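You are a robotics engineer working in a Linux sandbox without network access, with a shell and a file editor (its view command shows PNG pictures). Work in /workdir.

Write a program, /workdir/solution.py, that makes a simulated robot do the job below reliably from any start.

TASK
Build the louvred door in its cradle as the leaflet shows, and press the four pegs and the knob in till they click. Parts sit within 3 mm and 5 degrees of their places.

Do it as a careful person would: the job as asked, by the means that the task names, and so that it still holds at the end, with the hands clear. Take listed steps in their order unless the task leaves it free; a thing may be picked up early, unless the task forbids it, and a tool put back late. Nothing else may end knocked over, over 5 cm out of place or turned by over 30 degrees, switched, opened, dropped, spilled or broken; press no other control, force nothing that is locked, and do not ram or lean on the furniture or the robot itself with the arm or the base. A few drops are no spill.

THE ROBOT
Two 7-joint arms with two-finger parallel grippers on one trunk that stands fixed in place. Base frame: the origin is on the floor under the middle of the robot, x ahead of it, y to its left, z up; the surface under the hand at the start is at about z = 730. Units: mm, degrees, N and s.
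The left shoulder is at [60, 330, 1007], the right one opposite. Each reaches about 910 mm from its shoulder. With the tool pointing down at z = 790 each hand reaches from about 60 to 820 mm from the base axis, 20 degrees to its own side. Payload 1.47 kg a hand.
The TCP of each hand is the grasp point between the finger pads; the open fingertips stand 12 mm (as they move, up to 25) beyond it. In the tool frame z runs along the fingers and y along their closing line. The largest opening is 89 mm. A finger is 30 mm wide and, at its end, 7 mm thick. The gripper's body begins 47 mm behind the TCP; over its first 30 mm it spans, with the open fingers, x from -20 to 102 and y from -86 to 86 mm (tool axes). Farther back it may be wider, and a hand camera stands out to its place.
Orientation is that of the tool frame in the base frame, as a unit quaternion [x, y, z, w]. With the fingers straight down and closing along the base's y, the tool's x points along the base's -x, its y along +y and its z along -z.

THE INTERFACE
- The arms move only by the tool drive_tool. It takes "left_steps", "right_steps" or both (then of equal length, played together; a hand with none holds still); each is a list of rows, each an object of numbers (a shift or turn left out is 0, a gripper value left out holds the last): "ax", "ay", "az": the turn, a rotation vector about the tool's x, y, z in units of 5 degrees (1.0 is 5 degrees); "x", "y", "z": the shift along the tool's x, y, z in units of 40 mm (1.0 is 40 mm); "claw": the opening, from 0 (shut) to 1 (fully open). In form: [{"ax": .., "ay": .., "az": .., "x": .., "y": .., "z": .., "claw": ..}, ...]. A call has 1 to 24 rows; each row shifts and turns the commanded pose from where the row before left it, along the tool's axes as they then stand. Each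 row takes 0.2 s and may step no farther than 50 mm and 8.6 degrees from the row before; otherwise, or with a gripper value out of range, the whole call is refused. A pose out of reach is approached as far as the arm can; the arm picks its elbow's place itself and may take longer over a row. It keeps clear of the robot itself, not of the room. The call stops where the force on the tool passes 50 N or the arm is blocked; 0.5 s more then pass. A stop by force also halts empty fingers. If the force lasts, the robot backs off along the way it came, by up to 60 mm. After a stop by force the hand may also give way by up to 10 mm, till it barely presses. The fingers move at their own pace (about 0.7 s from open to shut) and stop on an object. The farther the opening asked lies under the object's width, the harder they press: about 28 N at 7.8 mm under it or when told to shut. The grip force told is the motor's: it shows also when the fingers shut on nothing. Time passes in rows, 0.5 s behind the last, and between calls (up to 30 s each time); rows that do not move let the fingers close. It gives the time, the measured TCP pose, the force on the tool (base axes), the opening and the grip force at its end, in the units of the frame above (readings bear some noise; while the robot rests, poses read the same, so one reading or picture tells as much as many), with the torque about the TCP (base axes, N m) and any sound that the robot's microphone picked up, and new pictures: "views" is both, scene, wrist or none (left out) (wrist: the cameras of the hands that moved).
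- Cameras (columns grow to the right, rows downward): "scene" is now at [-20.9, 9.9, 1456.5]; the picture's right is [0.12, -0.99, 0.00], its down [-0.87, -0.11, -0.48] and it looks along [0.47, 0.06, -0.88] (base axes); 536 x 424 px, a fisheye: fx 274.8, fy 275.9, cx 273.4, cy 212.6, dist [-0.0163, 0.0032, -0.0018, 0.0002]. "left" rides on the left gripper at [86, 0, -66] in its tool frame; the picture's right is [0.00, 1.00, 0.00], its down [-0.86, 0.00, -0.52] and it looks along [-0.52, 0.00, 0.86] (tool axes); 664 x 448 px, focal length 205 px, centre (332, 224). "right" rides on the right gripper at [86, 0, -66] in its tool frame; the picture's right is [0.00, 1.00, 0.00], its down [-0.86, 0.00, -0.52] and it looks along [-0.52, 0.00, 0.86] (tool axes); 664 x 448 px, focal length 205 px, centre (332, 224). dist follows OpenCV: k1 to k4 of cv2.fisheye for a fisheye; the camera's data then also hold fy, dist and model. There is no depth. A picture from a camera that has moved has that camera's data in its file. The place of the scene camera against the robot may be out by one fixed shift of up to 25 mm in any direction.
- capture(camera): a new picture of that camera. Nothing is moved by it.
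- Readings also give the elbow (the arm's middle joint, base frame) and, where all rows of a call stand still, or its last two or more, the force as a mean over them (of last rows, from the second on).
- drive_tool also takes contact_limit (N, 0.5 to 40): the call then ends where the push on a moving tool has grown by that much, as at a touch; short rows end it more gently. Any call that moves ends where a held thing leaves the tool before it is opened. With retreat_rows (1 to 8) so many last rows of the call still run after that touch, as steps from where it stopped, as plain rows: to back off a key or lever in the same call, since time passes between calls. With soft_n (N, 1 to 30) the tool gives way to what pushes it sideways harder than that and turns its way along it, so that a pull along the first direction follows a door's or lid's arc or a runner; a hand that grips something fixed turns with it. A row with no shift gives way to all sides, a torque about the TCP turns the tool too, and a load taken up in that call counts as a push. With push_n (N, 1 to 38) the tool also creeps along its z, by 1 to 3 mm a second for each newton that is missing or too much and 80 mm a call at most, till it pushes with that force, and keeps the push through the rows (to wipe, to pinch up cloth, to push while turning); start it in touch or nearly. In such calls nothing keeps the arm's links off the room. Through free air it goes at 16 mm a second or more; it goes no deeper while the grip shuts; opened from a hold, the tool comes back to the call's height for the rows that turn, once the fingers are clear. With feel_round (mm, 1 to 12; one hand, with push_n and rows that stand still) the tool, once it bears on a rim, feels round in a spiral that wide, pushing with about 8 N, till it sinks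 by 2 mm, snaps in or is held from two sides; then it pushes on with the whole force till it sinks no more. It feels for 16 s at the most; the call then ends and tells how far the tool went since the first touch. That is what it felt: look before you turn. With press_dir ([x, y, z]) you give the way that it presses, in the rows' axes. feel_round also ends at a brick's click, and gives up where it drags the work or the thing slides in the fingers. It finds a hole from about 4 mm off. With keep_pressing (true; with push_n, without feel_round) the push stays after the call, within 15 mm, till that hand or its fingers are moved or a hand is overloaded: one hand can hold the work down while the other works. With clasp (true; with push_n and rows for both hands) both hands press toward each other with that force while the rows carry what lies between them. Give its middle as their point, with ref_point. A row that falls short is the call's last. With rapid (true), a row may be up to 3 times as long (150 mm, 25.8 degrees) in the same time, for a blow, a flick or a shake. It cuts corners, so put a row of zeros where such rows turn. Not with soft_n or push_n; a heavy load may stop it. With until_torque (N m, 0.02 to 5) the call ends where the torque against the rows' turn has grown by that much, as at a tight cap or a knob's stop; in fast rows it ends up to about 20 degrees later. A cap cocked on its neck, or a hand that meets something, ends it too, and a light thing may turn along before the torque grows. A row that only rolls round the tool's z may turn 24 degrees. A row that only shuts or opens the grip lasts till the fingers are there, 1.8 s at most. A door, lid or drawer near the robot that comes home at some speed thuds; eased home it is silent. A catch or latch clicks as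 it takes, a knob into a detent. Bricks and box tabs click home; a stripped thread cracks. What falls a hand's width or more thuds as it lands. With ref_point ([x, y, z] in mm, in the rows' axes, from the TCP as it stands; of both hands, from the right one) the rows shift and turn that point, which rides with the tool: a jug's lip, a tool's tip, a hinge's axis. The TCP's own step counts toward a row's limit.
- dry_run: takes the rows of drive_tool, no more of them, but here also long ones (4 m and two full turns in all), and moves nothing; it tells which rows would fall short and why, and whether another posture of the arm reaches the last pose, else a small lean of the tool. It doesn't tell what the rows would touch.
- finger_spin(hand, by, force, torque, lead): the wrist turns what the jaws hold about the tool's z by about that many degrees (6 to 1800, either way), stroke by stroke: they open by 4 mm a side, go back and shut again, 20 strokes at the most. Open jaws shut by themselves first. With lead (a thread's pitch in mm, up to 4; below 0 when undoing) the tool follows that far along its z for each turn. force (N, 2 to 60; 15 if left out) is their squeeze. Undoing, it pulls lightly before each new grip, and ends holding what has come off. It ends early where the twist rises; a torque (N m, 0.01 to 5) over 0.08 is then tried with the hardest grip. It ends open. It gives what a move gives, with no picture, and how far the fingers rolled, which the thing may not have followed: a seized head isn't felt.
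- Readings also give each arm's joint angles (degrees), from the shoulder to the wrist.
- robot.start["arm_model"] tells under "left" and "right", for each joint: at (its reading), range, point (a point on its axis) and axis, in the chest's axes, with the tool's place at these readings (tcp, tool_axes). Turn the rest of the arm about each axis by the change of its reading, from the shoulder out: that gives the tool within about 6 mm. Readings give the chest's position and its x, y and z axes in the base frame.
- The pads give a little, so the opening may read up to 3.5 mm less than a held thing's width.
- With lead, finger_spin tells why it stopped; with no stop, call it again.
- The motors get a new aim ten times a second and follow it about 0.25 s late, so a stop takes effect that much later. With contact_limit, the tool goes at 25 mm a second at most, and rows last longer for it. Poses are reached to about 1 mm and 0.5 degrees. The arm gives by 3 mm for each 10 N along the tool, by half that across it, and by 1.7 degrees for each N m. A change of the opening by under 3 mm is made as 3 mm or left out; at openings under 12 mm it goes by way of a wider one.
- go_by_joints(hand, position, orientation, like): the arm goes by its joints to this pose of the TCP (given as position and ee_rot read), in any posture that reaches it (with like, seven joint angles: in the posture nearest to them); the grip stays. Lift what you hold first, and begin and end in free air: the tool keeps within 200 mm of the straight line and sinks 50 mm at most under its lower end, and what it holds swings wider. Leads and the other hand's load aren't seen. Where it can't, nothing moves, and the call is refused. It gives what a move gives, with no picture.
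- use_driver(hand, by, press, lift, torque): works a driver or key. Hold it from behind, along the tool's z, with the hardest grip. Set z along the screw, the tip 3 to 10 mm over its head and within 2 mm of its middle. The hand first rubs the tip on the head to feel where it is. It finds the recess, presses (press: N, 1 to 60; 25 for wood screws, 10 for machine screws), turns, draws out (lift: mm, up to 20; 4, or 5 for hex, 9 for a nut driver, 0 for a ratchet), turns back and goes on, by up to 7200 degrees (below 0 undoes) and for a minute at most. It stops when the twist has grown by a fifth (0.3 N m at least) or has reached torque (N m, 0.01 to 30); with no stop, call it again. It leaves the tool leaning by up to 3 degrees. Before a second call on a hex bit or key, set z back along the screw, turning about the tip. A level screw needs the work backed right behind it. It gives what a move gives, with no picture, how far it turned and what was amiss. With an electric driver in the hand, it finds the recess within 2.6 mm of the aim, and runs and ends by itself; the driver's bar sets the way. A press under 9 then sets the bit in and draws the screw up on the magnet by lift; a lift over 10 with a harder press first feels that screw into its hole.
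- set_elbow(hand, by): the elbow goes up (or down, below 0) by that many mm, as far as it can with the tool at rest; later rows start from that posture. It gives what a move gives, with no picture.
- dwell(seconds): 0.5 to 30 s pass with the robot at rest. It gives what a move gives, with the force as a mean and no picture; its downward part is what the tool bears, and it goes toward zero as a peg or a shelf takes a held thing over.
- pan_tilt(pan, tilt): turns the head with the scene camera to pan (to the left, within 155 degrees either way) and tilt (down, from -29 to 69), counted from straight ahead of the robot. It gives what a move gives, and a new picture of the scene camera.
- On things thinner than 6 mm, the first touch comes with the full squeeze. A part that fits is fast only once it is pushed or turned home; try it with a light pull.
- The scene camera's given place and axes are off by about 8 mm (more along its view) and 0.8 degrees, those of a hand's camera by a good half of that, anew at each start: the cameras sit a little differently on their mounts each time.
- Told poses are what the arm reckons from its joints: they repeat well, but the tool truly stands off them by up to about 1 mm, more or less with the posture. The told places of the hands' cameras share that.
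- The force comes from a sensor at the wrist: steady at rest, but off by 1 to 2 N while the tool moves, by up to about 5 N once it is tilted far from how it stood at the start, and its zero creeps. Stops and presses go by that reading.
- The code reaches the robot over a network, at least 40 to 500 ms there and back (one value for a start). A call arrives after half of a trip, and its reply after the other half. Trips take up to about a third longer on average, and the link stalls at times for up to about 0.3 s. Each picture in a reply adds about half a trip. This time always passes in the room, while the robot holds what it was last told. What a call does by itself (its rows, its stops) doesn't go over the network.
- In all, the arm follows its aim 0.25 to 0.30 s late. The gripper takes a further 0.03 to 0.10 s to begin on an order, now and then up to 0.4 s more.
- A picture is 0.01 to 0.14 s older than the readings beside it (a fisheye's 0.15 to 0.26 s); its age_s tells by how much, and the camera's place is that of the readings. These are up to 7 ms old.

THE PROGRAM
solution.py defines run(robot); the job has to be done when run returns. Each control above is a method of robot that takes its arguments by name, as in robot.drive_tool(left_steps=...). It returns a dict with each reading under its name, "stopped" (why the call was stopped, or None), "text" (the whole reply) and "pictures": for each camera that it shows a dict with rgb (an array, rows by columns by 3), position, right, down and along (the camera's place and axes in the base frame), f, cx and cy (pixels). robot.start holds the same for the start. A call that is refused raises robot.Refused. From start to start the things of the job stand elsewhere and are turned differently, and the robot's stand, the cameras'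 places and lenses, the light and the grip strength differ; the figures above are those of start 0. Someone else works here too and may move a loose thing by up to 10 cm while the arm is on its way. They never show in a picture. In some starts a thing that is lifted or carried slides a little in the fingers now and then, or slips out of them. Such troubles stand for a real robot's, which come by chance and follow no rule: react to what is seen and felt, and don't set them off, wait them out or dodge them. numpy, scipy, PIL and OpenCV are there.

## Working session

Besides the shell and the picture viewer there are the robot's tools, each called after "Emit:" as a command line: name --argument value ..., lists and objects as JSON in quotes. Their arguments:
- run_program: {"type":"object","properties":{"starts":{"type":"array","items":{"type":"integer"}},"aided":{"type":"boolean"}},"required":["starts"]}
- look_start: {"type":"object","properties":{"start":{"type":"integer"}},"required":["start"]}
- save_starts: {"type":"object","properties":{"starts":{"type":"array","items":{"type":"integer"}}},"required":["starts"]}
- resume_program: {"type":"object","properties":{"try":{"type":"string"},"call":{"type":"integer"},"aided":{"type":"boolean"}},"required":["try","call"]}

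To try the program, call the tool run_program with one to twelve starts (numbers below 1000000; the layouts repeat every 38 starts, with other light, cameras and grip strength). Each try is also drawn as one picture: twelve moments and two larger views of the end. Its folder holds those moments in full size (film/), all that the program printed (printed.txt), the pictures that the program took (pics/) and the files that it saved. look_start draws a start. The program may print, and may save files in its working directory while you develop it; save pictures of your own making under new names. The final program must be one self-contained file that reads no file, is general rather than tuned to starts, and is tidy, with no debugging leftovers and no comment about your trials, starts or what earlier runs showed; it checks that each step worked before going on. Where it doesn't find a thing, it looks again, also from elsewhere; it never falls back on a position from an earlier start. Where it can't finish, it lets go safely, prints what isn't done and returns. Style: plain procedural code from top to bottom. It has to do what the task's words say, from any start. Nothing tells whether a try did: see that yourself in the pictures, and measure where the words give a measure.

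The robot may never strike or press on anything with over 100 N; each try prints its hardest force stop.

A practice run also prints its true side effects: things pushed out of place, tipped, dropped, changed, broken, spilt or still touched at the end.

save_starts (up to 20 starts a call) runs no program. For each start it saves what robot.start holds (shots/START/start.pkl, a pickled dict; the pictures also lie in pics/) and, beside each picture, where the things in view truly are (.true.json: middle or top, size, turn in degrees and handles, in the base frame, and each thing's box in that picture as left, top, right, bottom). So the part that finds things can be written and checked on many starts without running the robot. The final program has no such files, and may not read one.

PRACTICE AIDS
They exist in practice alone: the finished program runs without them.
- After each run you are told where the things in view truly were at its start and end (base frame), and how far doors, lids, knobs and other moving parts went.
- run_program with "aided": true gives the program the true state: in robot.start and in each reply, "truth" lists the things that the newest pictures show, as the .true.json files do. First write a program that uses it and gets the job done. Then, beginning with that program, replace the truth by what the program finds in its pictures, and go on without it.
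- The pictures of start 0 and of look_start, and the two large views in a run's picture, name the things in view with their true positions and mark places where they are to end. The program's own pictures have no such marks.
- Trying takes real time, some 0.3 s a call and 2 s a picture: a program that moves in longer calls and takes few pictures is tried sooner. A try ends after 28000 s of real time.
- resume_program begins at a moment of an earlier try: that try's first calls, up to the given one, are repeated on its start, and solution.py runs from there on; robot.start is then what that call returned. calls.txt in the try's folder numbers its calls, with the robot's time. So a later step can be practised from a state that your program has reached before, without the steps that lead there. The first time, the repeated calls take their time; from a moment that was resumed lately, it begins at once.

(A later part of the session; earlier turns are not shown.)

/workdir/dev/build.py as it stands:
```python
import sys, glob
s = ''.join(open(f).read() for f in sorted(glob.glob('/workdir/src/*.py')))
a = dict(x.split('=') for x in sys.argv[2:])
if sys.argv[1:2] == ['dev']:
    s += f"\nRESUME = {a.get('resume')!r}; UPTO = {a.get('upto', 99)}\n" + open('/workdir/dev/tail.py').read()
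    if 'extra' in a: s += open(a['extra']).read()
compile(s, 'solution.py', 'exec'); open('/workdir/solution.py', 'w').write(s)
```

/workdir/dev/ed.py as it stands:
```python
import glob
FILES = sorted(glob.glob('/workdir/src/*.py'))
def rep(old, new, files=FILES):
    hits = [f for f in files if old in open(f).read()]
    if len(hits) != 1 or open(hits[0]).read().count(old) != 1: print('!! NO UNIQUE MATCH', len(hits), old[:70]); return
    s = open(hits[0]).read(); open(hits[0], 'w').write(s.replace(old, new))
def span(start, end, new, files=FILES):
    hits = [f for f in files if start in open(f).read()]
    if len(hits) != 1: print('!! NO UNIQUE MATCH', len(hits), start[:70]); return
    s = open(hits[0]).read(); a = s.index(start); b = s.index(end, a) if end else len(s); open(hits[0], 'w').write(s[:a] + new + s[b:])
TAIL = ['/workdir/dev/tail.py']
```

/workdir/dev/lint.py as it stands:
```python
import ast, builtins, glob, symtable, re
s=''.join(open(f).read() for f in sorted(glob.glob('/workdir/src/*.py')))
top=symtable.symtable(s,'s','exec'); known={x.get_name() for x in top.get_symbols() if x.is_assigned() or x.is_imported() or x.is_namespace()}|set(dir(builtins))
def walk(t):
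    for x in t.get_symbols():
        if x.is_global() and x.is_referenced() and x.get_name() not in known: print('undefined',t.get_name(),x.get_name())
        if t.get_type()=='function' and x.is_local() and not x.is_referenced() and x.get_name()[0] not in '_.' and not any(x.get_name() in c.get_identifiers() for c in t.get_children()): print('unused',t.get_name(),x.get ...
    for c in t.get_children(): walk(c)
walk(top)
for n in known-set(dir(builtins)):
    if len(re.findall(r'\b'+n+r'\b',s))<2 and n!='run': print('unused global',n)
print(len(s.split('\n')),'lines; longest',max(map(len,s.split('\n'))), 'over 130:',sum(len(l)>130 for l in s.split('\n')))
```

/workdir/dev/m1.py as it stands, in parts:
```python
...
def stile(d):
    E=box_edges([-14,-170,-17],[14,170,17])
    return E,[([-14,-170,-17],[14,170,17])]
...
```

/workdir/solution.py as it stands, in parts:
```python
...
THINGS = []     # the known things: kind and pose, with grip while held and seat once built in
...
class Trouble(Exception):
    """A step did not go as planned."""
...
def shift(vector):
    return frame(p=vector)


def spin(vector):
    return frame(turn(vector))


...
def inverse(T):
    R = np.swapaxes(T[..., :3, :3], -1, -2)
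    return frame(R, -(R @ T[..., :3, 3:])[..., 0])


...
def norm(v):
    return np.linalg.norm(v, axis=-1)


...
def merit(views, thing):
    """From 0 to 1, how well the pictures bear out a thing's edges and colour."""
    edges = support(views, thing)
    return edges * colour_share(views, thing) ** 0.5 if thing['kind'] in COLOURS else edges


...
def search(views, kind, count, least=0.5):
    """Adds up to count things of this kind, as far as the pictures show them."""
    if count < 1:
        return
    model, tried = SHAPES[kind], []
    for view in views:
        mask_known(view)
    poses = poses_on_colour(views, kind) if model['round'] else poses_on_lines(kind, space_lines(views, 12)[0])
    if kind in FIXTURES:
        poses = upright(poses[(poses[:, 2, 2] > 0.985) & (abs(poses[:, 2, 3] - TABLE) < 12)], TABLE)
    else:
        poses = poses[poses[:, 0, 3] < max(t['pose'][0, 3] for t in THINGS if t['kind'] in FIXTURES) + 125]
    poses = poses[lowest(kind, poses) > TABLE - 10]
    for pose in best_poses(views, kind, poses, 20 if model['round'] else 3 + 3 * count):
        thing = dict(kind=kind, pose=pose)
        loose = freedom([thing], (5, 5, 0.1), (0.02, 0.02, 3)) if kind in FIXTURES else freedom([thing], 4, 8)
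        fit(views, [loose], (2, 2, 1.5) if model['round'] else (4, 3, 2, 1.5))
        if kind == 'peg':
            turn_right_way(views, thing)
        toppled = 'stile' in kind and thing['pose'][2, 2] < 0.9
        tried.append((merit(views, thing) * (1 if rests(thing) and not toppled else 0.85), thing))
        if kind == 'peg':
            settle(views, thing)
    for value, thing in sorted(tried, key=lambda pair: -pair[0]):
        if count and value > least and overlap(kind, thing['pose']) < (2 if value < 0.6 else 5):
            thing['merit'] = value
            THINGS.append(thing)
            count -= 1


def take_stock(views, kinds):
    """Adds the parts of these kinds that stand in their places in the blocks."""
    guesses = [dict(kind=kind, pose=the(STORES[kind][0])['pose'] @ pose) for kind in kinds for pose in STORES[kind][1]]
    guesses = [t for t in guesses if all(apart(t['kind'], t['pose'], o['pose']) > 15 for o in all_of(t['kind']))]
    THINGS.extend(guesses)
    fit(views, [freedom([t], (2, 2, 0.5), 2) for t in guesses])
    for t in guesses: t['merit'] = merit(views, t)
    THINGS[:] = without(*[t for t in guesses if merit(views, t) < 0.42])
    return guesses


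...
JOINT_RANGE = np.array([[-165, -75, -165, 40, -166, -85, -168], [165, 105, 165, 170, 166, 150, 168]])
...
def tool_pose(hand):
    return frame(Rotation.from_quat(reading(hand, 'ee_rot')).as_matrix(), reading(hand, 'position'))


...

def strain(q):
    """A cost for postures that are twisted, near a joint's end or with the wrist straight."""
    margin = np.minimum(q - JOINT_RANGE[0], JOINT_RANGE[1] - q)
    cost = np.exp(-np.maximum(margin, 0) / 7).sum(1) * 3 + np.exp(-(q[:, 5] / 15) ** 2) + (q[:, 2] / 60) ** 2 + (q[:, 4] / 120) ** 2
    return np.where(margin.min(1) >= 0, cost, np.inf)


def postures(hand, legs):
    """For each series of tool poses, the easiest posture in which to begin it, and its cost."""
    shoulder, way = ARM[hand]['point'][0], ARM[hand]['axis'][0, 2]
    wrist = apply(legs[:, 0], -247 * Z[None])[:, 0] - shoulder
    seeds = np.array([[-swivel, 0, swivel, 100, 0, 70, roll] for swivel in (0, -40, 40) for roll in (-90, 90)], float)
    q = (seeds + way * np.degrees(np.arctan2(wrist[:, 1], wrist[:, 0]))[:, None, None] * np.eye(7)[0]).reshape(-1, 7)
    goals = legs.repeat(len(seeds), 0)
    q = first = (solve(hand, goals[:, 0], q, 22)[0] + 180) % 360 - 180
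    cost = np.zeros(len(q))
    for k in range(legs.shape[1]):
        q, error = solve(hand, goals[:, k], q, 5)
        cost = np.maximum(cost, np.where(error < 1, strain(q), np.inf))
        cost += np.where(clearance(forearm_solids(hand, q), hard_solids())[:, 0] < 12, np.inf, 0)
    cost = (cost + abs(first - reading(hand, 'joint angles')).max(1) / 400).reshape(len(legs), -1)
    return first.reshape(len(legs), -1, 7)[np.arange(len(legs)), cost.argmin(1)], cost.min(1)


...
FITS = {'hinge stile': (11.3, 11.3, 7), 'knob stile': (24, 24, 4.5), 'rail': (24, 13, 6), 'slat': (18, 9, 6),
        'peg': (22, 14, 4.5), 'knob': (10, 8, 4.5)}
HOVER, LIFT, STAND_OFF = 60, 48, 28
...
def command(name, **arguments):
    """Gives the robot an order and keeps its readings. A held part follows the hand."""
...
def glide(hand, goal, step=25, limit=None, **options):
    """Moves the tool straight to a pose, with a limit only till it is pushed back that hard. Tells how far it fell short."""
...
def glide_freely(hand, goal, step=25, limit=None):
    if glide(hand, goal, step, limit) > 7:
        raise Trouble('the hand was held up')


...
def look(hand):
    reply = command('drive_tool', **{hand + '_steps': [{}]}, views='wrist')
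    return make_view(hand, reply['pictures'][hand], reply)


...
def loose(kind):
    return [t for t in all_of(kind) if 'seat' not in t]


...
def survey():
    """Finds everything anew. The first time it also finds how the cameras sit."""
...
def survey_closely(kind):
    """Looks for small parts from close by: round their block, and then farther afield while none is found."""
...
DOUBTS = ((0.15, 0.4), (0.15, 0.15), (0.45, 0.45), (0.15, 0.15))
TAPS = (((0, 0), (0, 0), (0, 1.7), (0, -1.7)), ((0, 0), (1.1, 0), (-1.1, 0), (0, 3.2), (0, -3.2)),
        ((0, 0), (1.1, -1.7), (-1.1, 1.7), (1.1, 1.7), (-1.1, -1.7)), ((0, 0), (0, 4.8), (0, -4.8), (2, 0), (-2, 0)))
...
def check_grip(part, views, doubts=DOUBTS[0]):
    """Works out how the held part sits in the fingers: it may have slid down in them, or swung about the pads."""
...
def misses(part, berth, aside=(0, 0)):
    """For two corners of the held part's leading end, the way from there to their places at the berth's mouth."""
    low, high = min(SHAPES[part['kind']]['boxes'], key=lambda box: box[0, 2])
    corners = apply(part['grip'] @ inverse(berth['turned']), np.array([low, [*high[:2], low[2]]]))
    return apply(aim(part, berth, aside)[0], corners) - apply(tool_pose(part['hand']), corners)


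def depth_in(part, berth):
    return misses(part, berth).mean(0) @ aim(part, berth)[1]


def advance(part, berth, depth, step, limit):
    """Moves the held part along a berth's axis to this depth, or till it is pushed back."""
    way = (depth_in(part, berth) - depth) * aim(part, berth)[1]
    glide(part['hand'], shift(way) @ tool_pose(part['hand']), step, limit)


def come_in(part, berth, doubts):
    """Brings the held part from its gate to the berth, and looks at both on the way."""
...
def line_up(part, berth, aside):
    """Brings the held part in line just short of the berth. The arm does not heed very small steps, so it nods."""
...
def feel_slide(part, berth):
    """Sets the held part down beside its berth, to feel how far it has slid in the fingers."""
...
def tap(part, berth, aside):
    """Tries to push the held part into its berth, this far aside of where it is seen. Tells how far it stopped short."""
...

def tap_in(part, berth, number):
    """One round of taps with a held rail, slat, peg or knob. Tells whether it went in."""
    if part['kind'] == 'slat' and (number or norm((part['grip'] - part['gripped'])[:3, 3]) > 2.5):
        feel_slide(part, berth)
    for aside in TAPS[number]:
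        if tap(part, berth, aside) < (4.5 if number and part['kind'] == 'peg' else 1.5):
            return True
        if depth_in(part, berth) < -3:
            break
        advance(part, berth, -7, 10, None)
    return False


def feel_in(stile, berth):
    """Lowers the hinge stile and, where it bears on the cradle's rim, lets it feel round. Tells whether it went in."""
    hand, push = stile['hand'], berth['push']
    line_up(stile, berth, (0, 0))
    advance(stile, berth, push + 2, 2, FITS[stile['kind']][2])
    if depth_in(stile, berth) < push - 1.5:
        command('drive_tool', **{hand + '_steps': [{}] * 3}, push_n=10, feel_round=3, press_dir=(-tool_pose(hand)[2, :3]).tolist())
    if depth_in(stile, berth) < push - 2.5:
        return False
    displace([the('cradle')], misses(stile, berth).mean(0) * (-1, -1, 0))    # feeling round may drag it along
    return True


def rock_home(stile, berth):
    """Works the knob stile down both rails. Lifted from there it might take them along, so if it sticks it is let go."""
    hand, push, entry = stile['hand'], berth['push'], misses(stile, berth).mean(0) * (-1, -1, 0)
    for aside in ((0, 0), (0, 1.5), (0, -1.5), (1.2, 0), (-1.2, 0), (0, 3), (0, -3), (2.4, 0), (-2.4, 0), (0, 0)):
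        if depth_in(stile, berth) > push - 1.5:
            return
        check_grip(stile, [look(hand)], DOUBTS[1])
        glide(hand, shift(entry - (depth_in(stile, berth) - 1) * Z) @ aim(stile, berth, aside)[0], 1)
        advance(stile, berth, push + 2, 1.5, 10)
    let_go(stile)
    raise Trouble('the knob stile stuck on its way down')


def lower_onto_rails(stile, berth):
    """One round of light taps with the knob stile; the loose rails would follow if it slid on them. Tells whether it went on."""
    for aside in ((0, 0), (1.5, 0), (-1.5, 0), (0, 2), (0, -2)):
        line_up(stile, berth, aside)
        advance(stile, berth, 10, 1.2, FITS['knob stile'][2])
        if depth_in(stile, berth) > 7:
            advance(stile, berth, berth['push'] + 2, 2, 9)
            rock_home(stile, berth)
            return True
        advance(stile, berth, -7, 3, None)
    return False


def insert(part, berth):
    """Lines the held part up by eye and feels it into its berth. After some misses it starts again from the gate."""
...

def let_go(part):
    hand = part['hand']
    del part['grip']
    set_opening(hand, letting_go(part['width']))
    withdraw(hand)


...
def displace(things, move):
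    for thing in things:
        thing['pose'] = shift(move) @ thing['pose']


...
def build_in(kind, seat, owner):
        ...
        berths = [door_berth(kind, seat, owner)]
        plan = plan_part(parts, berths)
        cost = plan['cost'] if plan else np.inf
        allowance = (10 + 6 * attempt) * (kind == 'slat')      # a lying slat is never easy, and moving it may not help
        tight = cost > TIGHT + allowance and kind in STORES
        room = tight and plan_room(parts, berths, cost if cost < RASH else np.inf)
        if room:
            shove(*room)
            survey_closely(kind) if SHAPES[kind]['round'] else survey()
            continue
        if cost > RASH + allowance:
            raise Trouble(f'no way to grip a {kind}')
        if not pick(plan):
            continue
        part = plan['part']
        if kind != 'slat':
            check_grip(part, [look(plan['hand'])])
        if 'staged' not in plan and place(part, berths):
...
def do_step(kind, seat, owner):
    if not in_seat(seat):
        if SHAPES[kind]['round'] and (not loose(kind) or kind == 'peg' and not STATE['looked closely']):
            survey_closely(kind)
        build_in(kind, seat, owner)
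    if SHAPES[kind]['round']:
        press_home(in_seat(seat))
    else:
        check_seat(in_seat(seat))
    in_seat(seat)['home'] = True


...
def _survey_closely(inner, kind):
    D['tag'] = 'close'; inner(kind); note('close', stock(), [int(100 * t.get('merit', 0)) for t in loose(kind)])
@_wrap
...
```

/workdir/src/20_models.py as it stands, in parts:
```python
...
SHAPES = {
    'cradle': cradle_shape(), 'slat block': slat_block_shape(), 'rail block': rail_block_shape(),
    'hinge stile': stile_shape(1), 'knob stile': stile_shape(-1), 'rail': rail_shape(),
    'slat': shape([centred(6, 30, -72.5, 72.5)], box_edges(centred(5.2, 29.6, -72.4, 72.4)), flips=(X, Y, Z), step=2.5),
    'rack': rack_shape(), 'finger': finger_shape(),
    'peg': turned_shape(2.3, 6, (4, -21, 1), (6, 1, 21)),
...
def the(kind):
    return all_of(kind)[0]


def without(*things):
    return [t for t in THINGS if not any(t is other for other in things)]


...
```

```bash
cd /workdir; cat > /tmp/e4.py <<'E'
exec(open('dev/ed.py').read())
span('def tap_in(part, berth, number):','def let_go(','''def feel_in(stile, berth):
    """Lowers the hinge stile and, where it bears on the cradle's rim, lets it feel round. Tells whether it went in."""
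    hand, push = stile['hand'], berth['push']
    line_up(stile, berth, (0, 0))
    advance(stile, berth, push + 2, 2, FITS['hinge stile'][2])
    if depth_in(stile, berth) < push - 1.5:
        down = -tool_pose(hand)[2, :3]
        command('drive_tool', **{hand + '_steps': [{}] * 3}, push_n=10, feel_round=3, press_dir=down.tolist())
    if depth_in(stile, berth) < push - 2.5:
        return False
    displace([the('cradle')], misses(stile, berth).mean(0) * (-1, -1, 0))    # feeling round may drag it along
    return True


def rock_home(stile, berth):
    """Pushes the knob stile down over the ends of the slats, and rocks it if it stops. Tells whether it got home."""
    for rock in (2 * Y, -4 * Y, 2 * Y + 1.5 * X, -3 * X, 1.5 * X, 0 * X):
        advance(stile, berth, berth['push'] + 2, 2, 10)
        if depth_in(stile, berth) > berth['push'] - 1.5:
            return True
        glide(stile['hand'], shift(rock) @ tool_pose(stile['hand']))
    return depth_in(stile, berth) > berth['push'] - 3


def ease_out(stile, berth):
    """Sets the knob stile level as it lifts it: cocked on one rail, it would draw that out of the door."""
    hand, depth = stile['hand'], depth_in(stile, berth)
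    check_grip(stile, [look(hand)], DOUBTS[1])
    middle, tilt = shift(stile['pose'][:3, 3]), np.degrees(np.cross(stile['pose'][:3, 2], Z))
    glide(hand, shift(depth * Z) @ middle @ spin(tilt) @ inverse(middle) @ tool_pose(hand), 1.5)


def lower_onto_rails(stile, berth):
    """Taps the knob stile lightly onto the rails, which would lean along if it slid on them. Tells whether it went on."""
    for aside in ((0, 0), (1.5, 0), (-1.5, 0), (0, 2), (0, -2)):
        line_up(stile, berth, aside)
        advance(stile, berth, 16, 1.2, FITS['knob stile'][2])
        if depth_in(stile, berth) > 13 and rock_home(stile, berth):
            return True
        if depth_in(stile, berth) > 3:
            ease_out(stile, berth)
        advance(stile, berth, -7, 3, None)
    return False


def try_round(part, berth, number):
    """One round of tries with a part that is held in front of its berth. Tells whether it went in."""
    if part['kind'] == 'hinge stile':
        return feel_in(part, berth)
    if part['kind'] == 'knob stile':
        return lower_onto_rails(part, berth)
    if part['kind'] == 'slat' and (number or norm((part['grip'] - part['gripped'])[:3, 3]) > 2.5):
        feel_slide(part, berth)
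    for aside in TAPS[number]:
        if tap(part, berth, aside) < (4.5 if number and part['kind'] == 'peg' else 1.5):
            return True
        if depth_in(part, berth) < -3:
            break
        advance(part, berth, -7, 10, None)
    return False


def insert(part, berth):
    """Lines the held part up by eye and feels it into its berth. After some misses it starts again from the gate."""
    gate = tool_pose(part['hand'])
    for number, doubts in enumerate(DOUBTS):
        come_in(part, berth, doubts)
        if try_round(part, berth, number):
            return
        advance(part, berth, -STAND_OFF, 10, None)
        glide_freely(part['hand'], gate, 5, 6)
    raise Trouble(f"the {part['kind']} would not go in")


''')
span('def strain(q):','def postures(','''def strain(q):
    """A cost for postures that are twisted, near a joint's end, or with the wrist straight or bent back."""
    margin, wrist = np.minimum(q - JOINT_RANGE[0], JOINT_RANGE[1] - q), q[:, 5]
    cost = np.exp(-np.maximum(margin, 0) / 7).sum(1) * 3 + (q[:, 2] / 60) ** 2 + (q[:, 4] / 120) ** 2
    cost += np.where(wrist < 0, 3, np.exp(-(wrist / 15) ** 2))
    return np.where(margin.min(1) >= 0, cost, np.inf)


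''')
rep("""    for t in guesses: t['merit'] = merit(views, t)
""","")
rep("""    THINGS[:] = without(*[t for t in guesses if merit(views, t) < 0.42])
    return guesses
""","""    THINGS[:] = without(*[t for t in guesses if merit(views, t) < 0.42])
""")
rep("""            thing['merit'] = value
""","")
rep("""            survey_closely(kind) if SHAPES[kind]['round'] else survey()
""","""            if SHAPES[kind]['round']:
                survey_closely(kind)
            else:
                survey()
""")
rep("[int(100 * t.get('merit', 0)) for t in loose(kind)]","len(loose(kind))",TAIL)
E
python /tmp/e4.py; python dev/build.py; awk 'length>125 {print NR": "length": "$0}' solution.py; sed -n 150,186p src/20_models.py; python -m pyflakes solution.py 2>&1 | head
```

```text
129: 127:     return [[r0 * s + z0 * Z, r1 * s + z1 * Z] + [unit(turn(side * Z) @ s + lean) for side in (11.25, -11.25)] for s in spokes]
143: 129:     return dict(boxes=boxes, edges=edges, points=start + along * (end - start), tangent=unit(end - start), weight=weights[index],
145: 130:                 cores=np.concatenate([boxes * (x, y, 1) for x, y in ((0.9, 0.4), (0.7, 0.7), (0.4, 0.9))]) if is_round else boxes,
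175: 137:         edges += barrel_edges(radius - 0.25, z0 + (1 if k else taper), radius - 0.25, z1) + end_rim(radius - 0.3, z0 + 0.4, -Z) * (k > 0)
318: 134:         a, b = np.nonzero(np.all([(lows[:, k, None] < high[near, k]) & (highs[:, k, None] > low[near, k]) for k in range(3)], axis=0))
466: 127:                 jacobian = np.hstack([sign * np.c_[pull @ P[:3, :3], np.radians(np.cross(points - P[:3, 3], pull)) @ P[:3, :3]]
519: 126:         edges = cv2.Canny((1e4 * slope.real).astype(np.int16), (1e4 * slope.imag).astype(np.int16), 350, 600, L2gradient=True)
540: 132:         return np.concatenate([pose_scores(views, kind, some, count, masked) for some in np.array_split(poses, len(poses) // 1000)])
561: 126:         scores = sum(pose_scores([v], 'finger', v['tool'] @ inverse(offsets) @ inverse(v['tool']) @ finger['pose'], 40, False)
608: 133:         good = (shared > 0.5 * np.maximum(span[:, 1] - span[:, 0], 1)) & np.all((lines > BENCH[0]) & (lines < BENCH[1]), axis=(1, 2))
686: 127:         view[kind] = np.exp(-0.5 * norm((tints(view['image']) - GREY[view['hand']] - colour) / spread) ** 2).astype(np.float32)
730: 135:     leans = [turn(yaw * Z) @ turn(tilt * X) for tilt, step in ((0, 360), (25, 45), (50, 30), (72, 20), (90, 10), (108, 20), (180, 360))
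732: 138:     return (shift(np.reshape(seeds, (-1, 1, 1, 3))) @ frame(leans)[:, None] @ shift(np.arange(-15, 16, 5)[:, None] * Z)).reshape(-1, 4, 4)
758: 130:     free = np.r_[1, 1, 1, 57 / np.hypot(np.roll(extent, 1), np.roll(extent, 2))] * ((1, 1, 0, 0, 0, 1) if kind in FIXTURES else 1)
779: 139:         wider += colour_sum([view], 'peg', apply(peg['pose'], points)).sum() - colour_sum([view], 'peg', apply(peg['pose'], -points)).sum()
793: 126:             flat = frame(turn(np.degrees(np.cross(axis, unit(axis * (1, 1, 0))))) @ part['pose'][:3, :3], (*place[:2], level))
805: 126:     scores = pose_scores(views, kind, poses, 120, False) + 0.1 * colour_sum(views, kind, apply(poses, spine(kind, 5))).mean(1)
904: 133:         at, axis, point, tcp, axes = (np.array(start['arm_model'][hand][key]) for key in ('at', 'axis', 'point', 'tcp', 'tool_axes'))
1079: 129:                 tips = frame(turn((180 + tilt) * Y), [(across - sink, 0, hz - lead + along) for lead in leads for sink in sinks])
1081: 133:                 touch = (abs(local[..., 0]) < 14) & (local[..., 2] < (-4 if SHAPES[kind]['round'] else -2.5)) & (local[..., 2] > -36)
1087: 132:                     cost = 30 / np.sqrt(contact.sum() * area) + 3 / (1 + spread) + abs(apply(inverse(tip), middle[None])[0, 0]) / 20
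1091: 130:                         found.append((tool, 2 * hy, 2 * (hy + room), apply(mirrored, middle[None])[0], hx < 5.5, cost + 4 / room))
1103: 127:     return solids(tools, np.reshape([gripper_boxes(width) for width in distinct_widths], (-1, *gripper_boxes(0).shape))[index])
1117: 126:         fingers, body, to_clutter = fingers[free], body[free], clearance((boxes[0][free], boxes[1][free]), clutter, 20).min(1)
1258: 134:     turns = (leans[:, None] @ [pointing(yaw + np.degrees(np.arctan2(way[1], way[0]))) for yaw in range(0, 360, 45)]).reshape(-1, 3, 3)
1263: 126:     cost = risk([(backed(tools, back), 0) for back in (0, 20, HOVER)], hard_solids()) + 2 * (1 - (tools[:, :3, 1] @ way) ** 2)
1351: 126:             'right': ((280, -240, -25), (280, -20, -25), (470, -20, -25), (470, -240, -25), (400, 0, -90), (560, -100, -160))}
1421: 130:         poses = before @ twist(np.array(list(itertools.product(range(-8, 9, 2), range(-12, 13, 2), [0], [0], [0], range(-2, 3)))))
1495: 129:                                      apply(block, ring * (45, 170, 0) + 220 * X), apply(cradle, ring * (45, 150, 0) - 260 * X))):
1595: 134:     hidden = norm(np.cross(turn(down[:, None] * Y) @ Z, unit(part['pads'] - CAMERA[:3, 3]))) < (0.5 if SHAPES[kind]['round'] else 0.2)
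1610: 128:         fit(views, [freedom([guess], (0.8, 0.2, 0.6), (0.3, 0.5, 0.4), pads)], (2.5, 1.5) if kind == 'slat' else (5, 4, 2, 1.5))
1636: 129:     grasp = dict(tool=inverse(part['grip'])[None], width=np.array([part['width']]), contact=np.zeros((1, 3)), narrow=np.zeros(1))
1649: 133:     cost = costs[options, None] + np.exp(-gap / 3).sum(-1) + 4 * np.exp(-gap[..., -1] / 8) + ways[..., 0] / 200 + stretch(hand, path)
1655: 127:         return dict(chosen[i[k]], turned=inverse(shift(STAND_OFF * way) @ mouth) @ legs[options[i[k]], 0] @ part['grip']), q[k]
1693: 135:             glide_freely(hand, shift((1 - share) * np.cross(np.cross(way, reading(hand, 'position') - goal[:3, 3]), way)) @ goal, 5, 6)
1832: 131:     return [berth for berth in berths if clearance(solids(block['pose'] @ berth['pose'], SHAPES[kind]['boxes']), others).min() > 8]
1861: 130:          + [('peg', frame(PINNED, (-13, y, z)), stile) for z, stile in ((216, 'knob stile'), (72, 'hinge stile')) for y in RAIL_Y]
1965: 127:             then = clearance(solids_of([part]), solids(shift(move) @ block['pose'], SHAPES[block['kind']]['boxes']), 100).min()
1970: 126:         moves = [a * along + b * np.cross(Z, along) for a in (0, -45, 45, -100, 100) for b in (-14, 14, -35, 35, 0) if a or b]
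# Where the parts are kept: block, and poses in the block's frame.
STORES = {
    'slat': ('slat block', [shift((x, y, 78.5)) for x in (-70, 0, 70) for y in (-60, 0, 60)]),
    'rail': ('rail block', [shift((35, y, 90)) for y in (-40, 40)]),
    'peg': ('rail block', [shift((-35, y, 29)) for y in (-38, 0, 38, 76)]),
    'knob': ('rail block', [shift((-35, -76, 36.5))]),
}
# Where a part can lie on top of its block between two grips.
LAID_DOWN = {'peg': [frame(turn(yaw * Z) @ turn(90 * Y), (0, y, 36)) for y in (-20, 50) for yaw in (0, 90, 270)],
             'rail': [frame(turn(90 * Z) @ turn(90 * Y), (20, 10, 44))]}


def all_of(kind):
    return [t for t in THINGS if t['kind'] == kind]


def the(kind):
    return all_of(kind)[0]


def without(*things):
    return [t for t in THINGS if not any(t is other for other in things)]


def gripper_boxes(width):
    """The hand in the tool frame at this opening: pads first, then ribs, knuckles, body and camera."""
    half, tip = width / 2, fingertip(width)
    finger = [((-15.5, half, tip - 40), (15.5, half + 7, tip)),
              ((-8, half, tip - 30), (8, half + 13.5, tip - 6.5)),
              ((-10, half, tip - 42), (10, half + 19, tip - 30)),
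              ((-17, half, tip - 55), (17, half + 25, tip - 40)),
              ((-19, min(half, 12), -75), (19, max(half + 36, 55), tip - 55)),
              ((-8, half, -66), (8, 56 + 0.7 * half, tip - 62))]
    boxes = []
    for (x0, y0, z0), (x1, y1, z1) in finger:
        boxes += [((x0, y0, z0), (x1, y1, z1)), ((x0, -y1, z0), (x1, -y0, z1))]
    body = [((-22, -56, -77), (27, 56, -47)), ((-31, -56, -110), (37, 56, -77)), centred(80, 112, -150, -110),
python3.13: No module named pyflakes
```

```bash
cd /workdir && python dev/build.py && python dev/lint.py; wc -l solution.py; awk 'length>125 {print FILENAME": "FNR": "length}' solution.py | wc -l; ls; ls runs 2>/dev/null | tail -3
```

```text
unused outline normal
unused end_rim normal
unused barrel_edges lean
unused all_of kind
unused without things
unused solids_of key
unused fingers_in pad
unused space_lines shortest
unused poses_on_lines edges
unused score count
unused turn_right_way aside
unused grasps_of sinks
unused grasps_of fine
unused pick_options opening
unused mouth_pose kind
unused place_options opening
unused riders on_top
unused survey start
unused plan_placing compass
unused resting_places block
unused resting_places others
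unused shoves_for along
2121 lines; longest 139 over 130: 15
2120 solution.py
39
dev
pics
runs
shots
solution.py
src
start0
viz
047_start50
047_start71
048_start112
```

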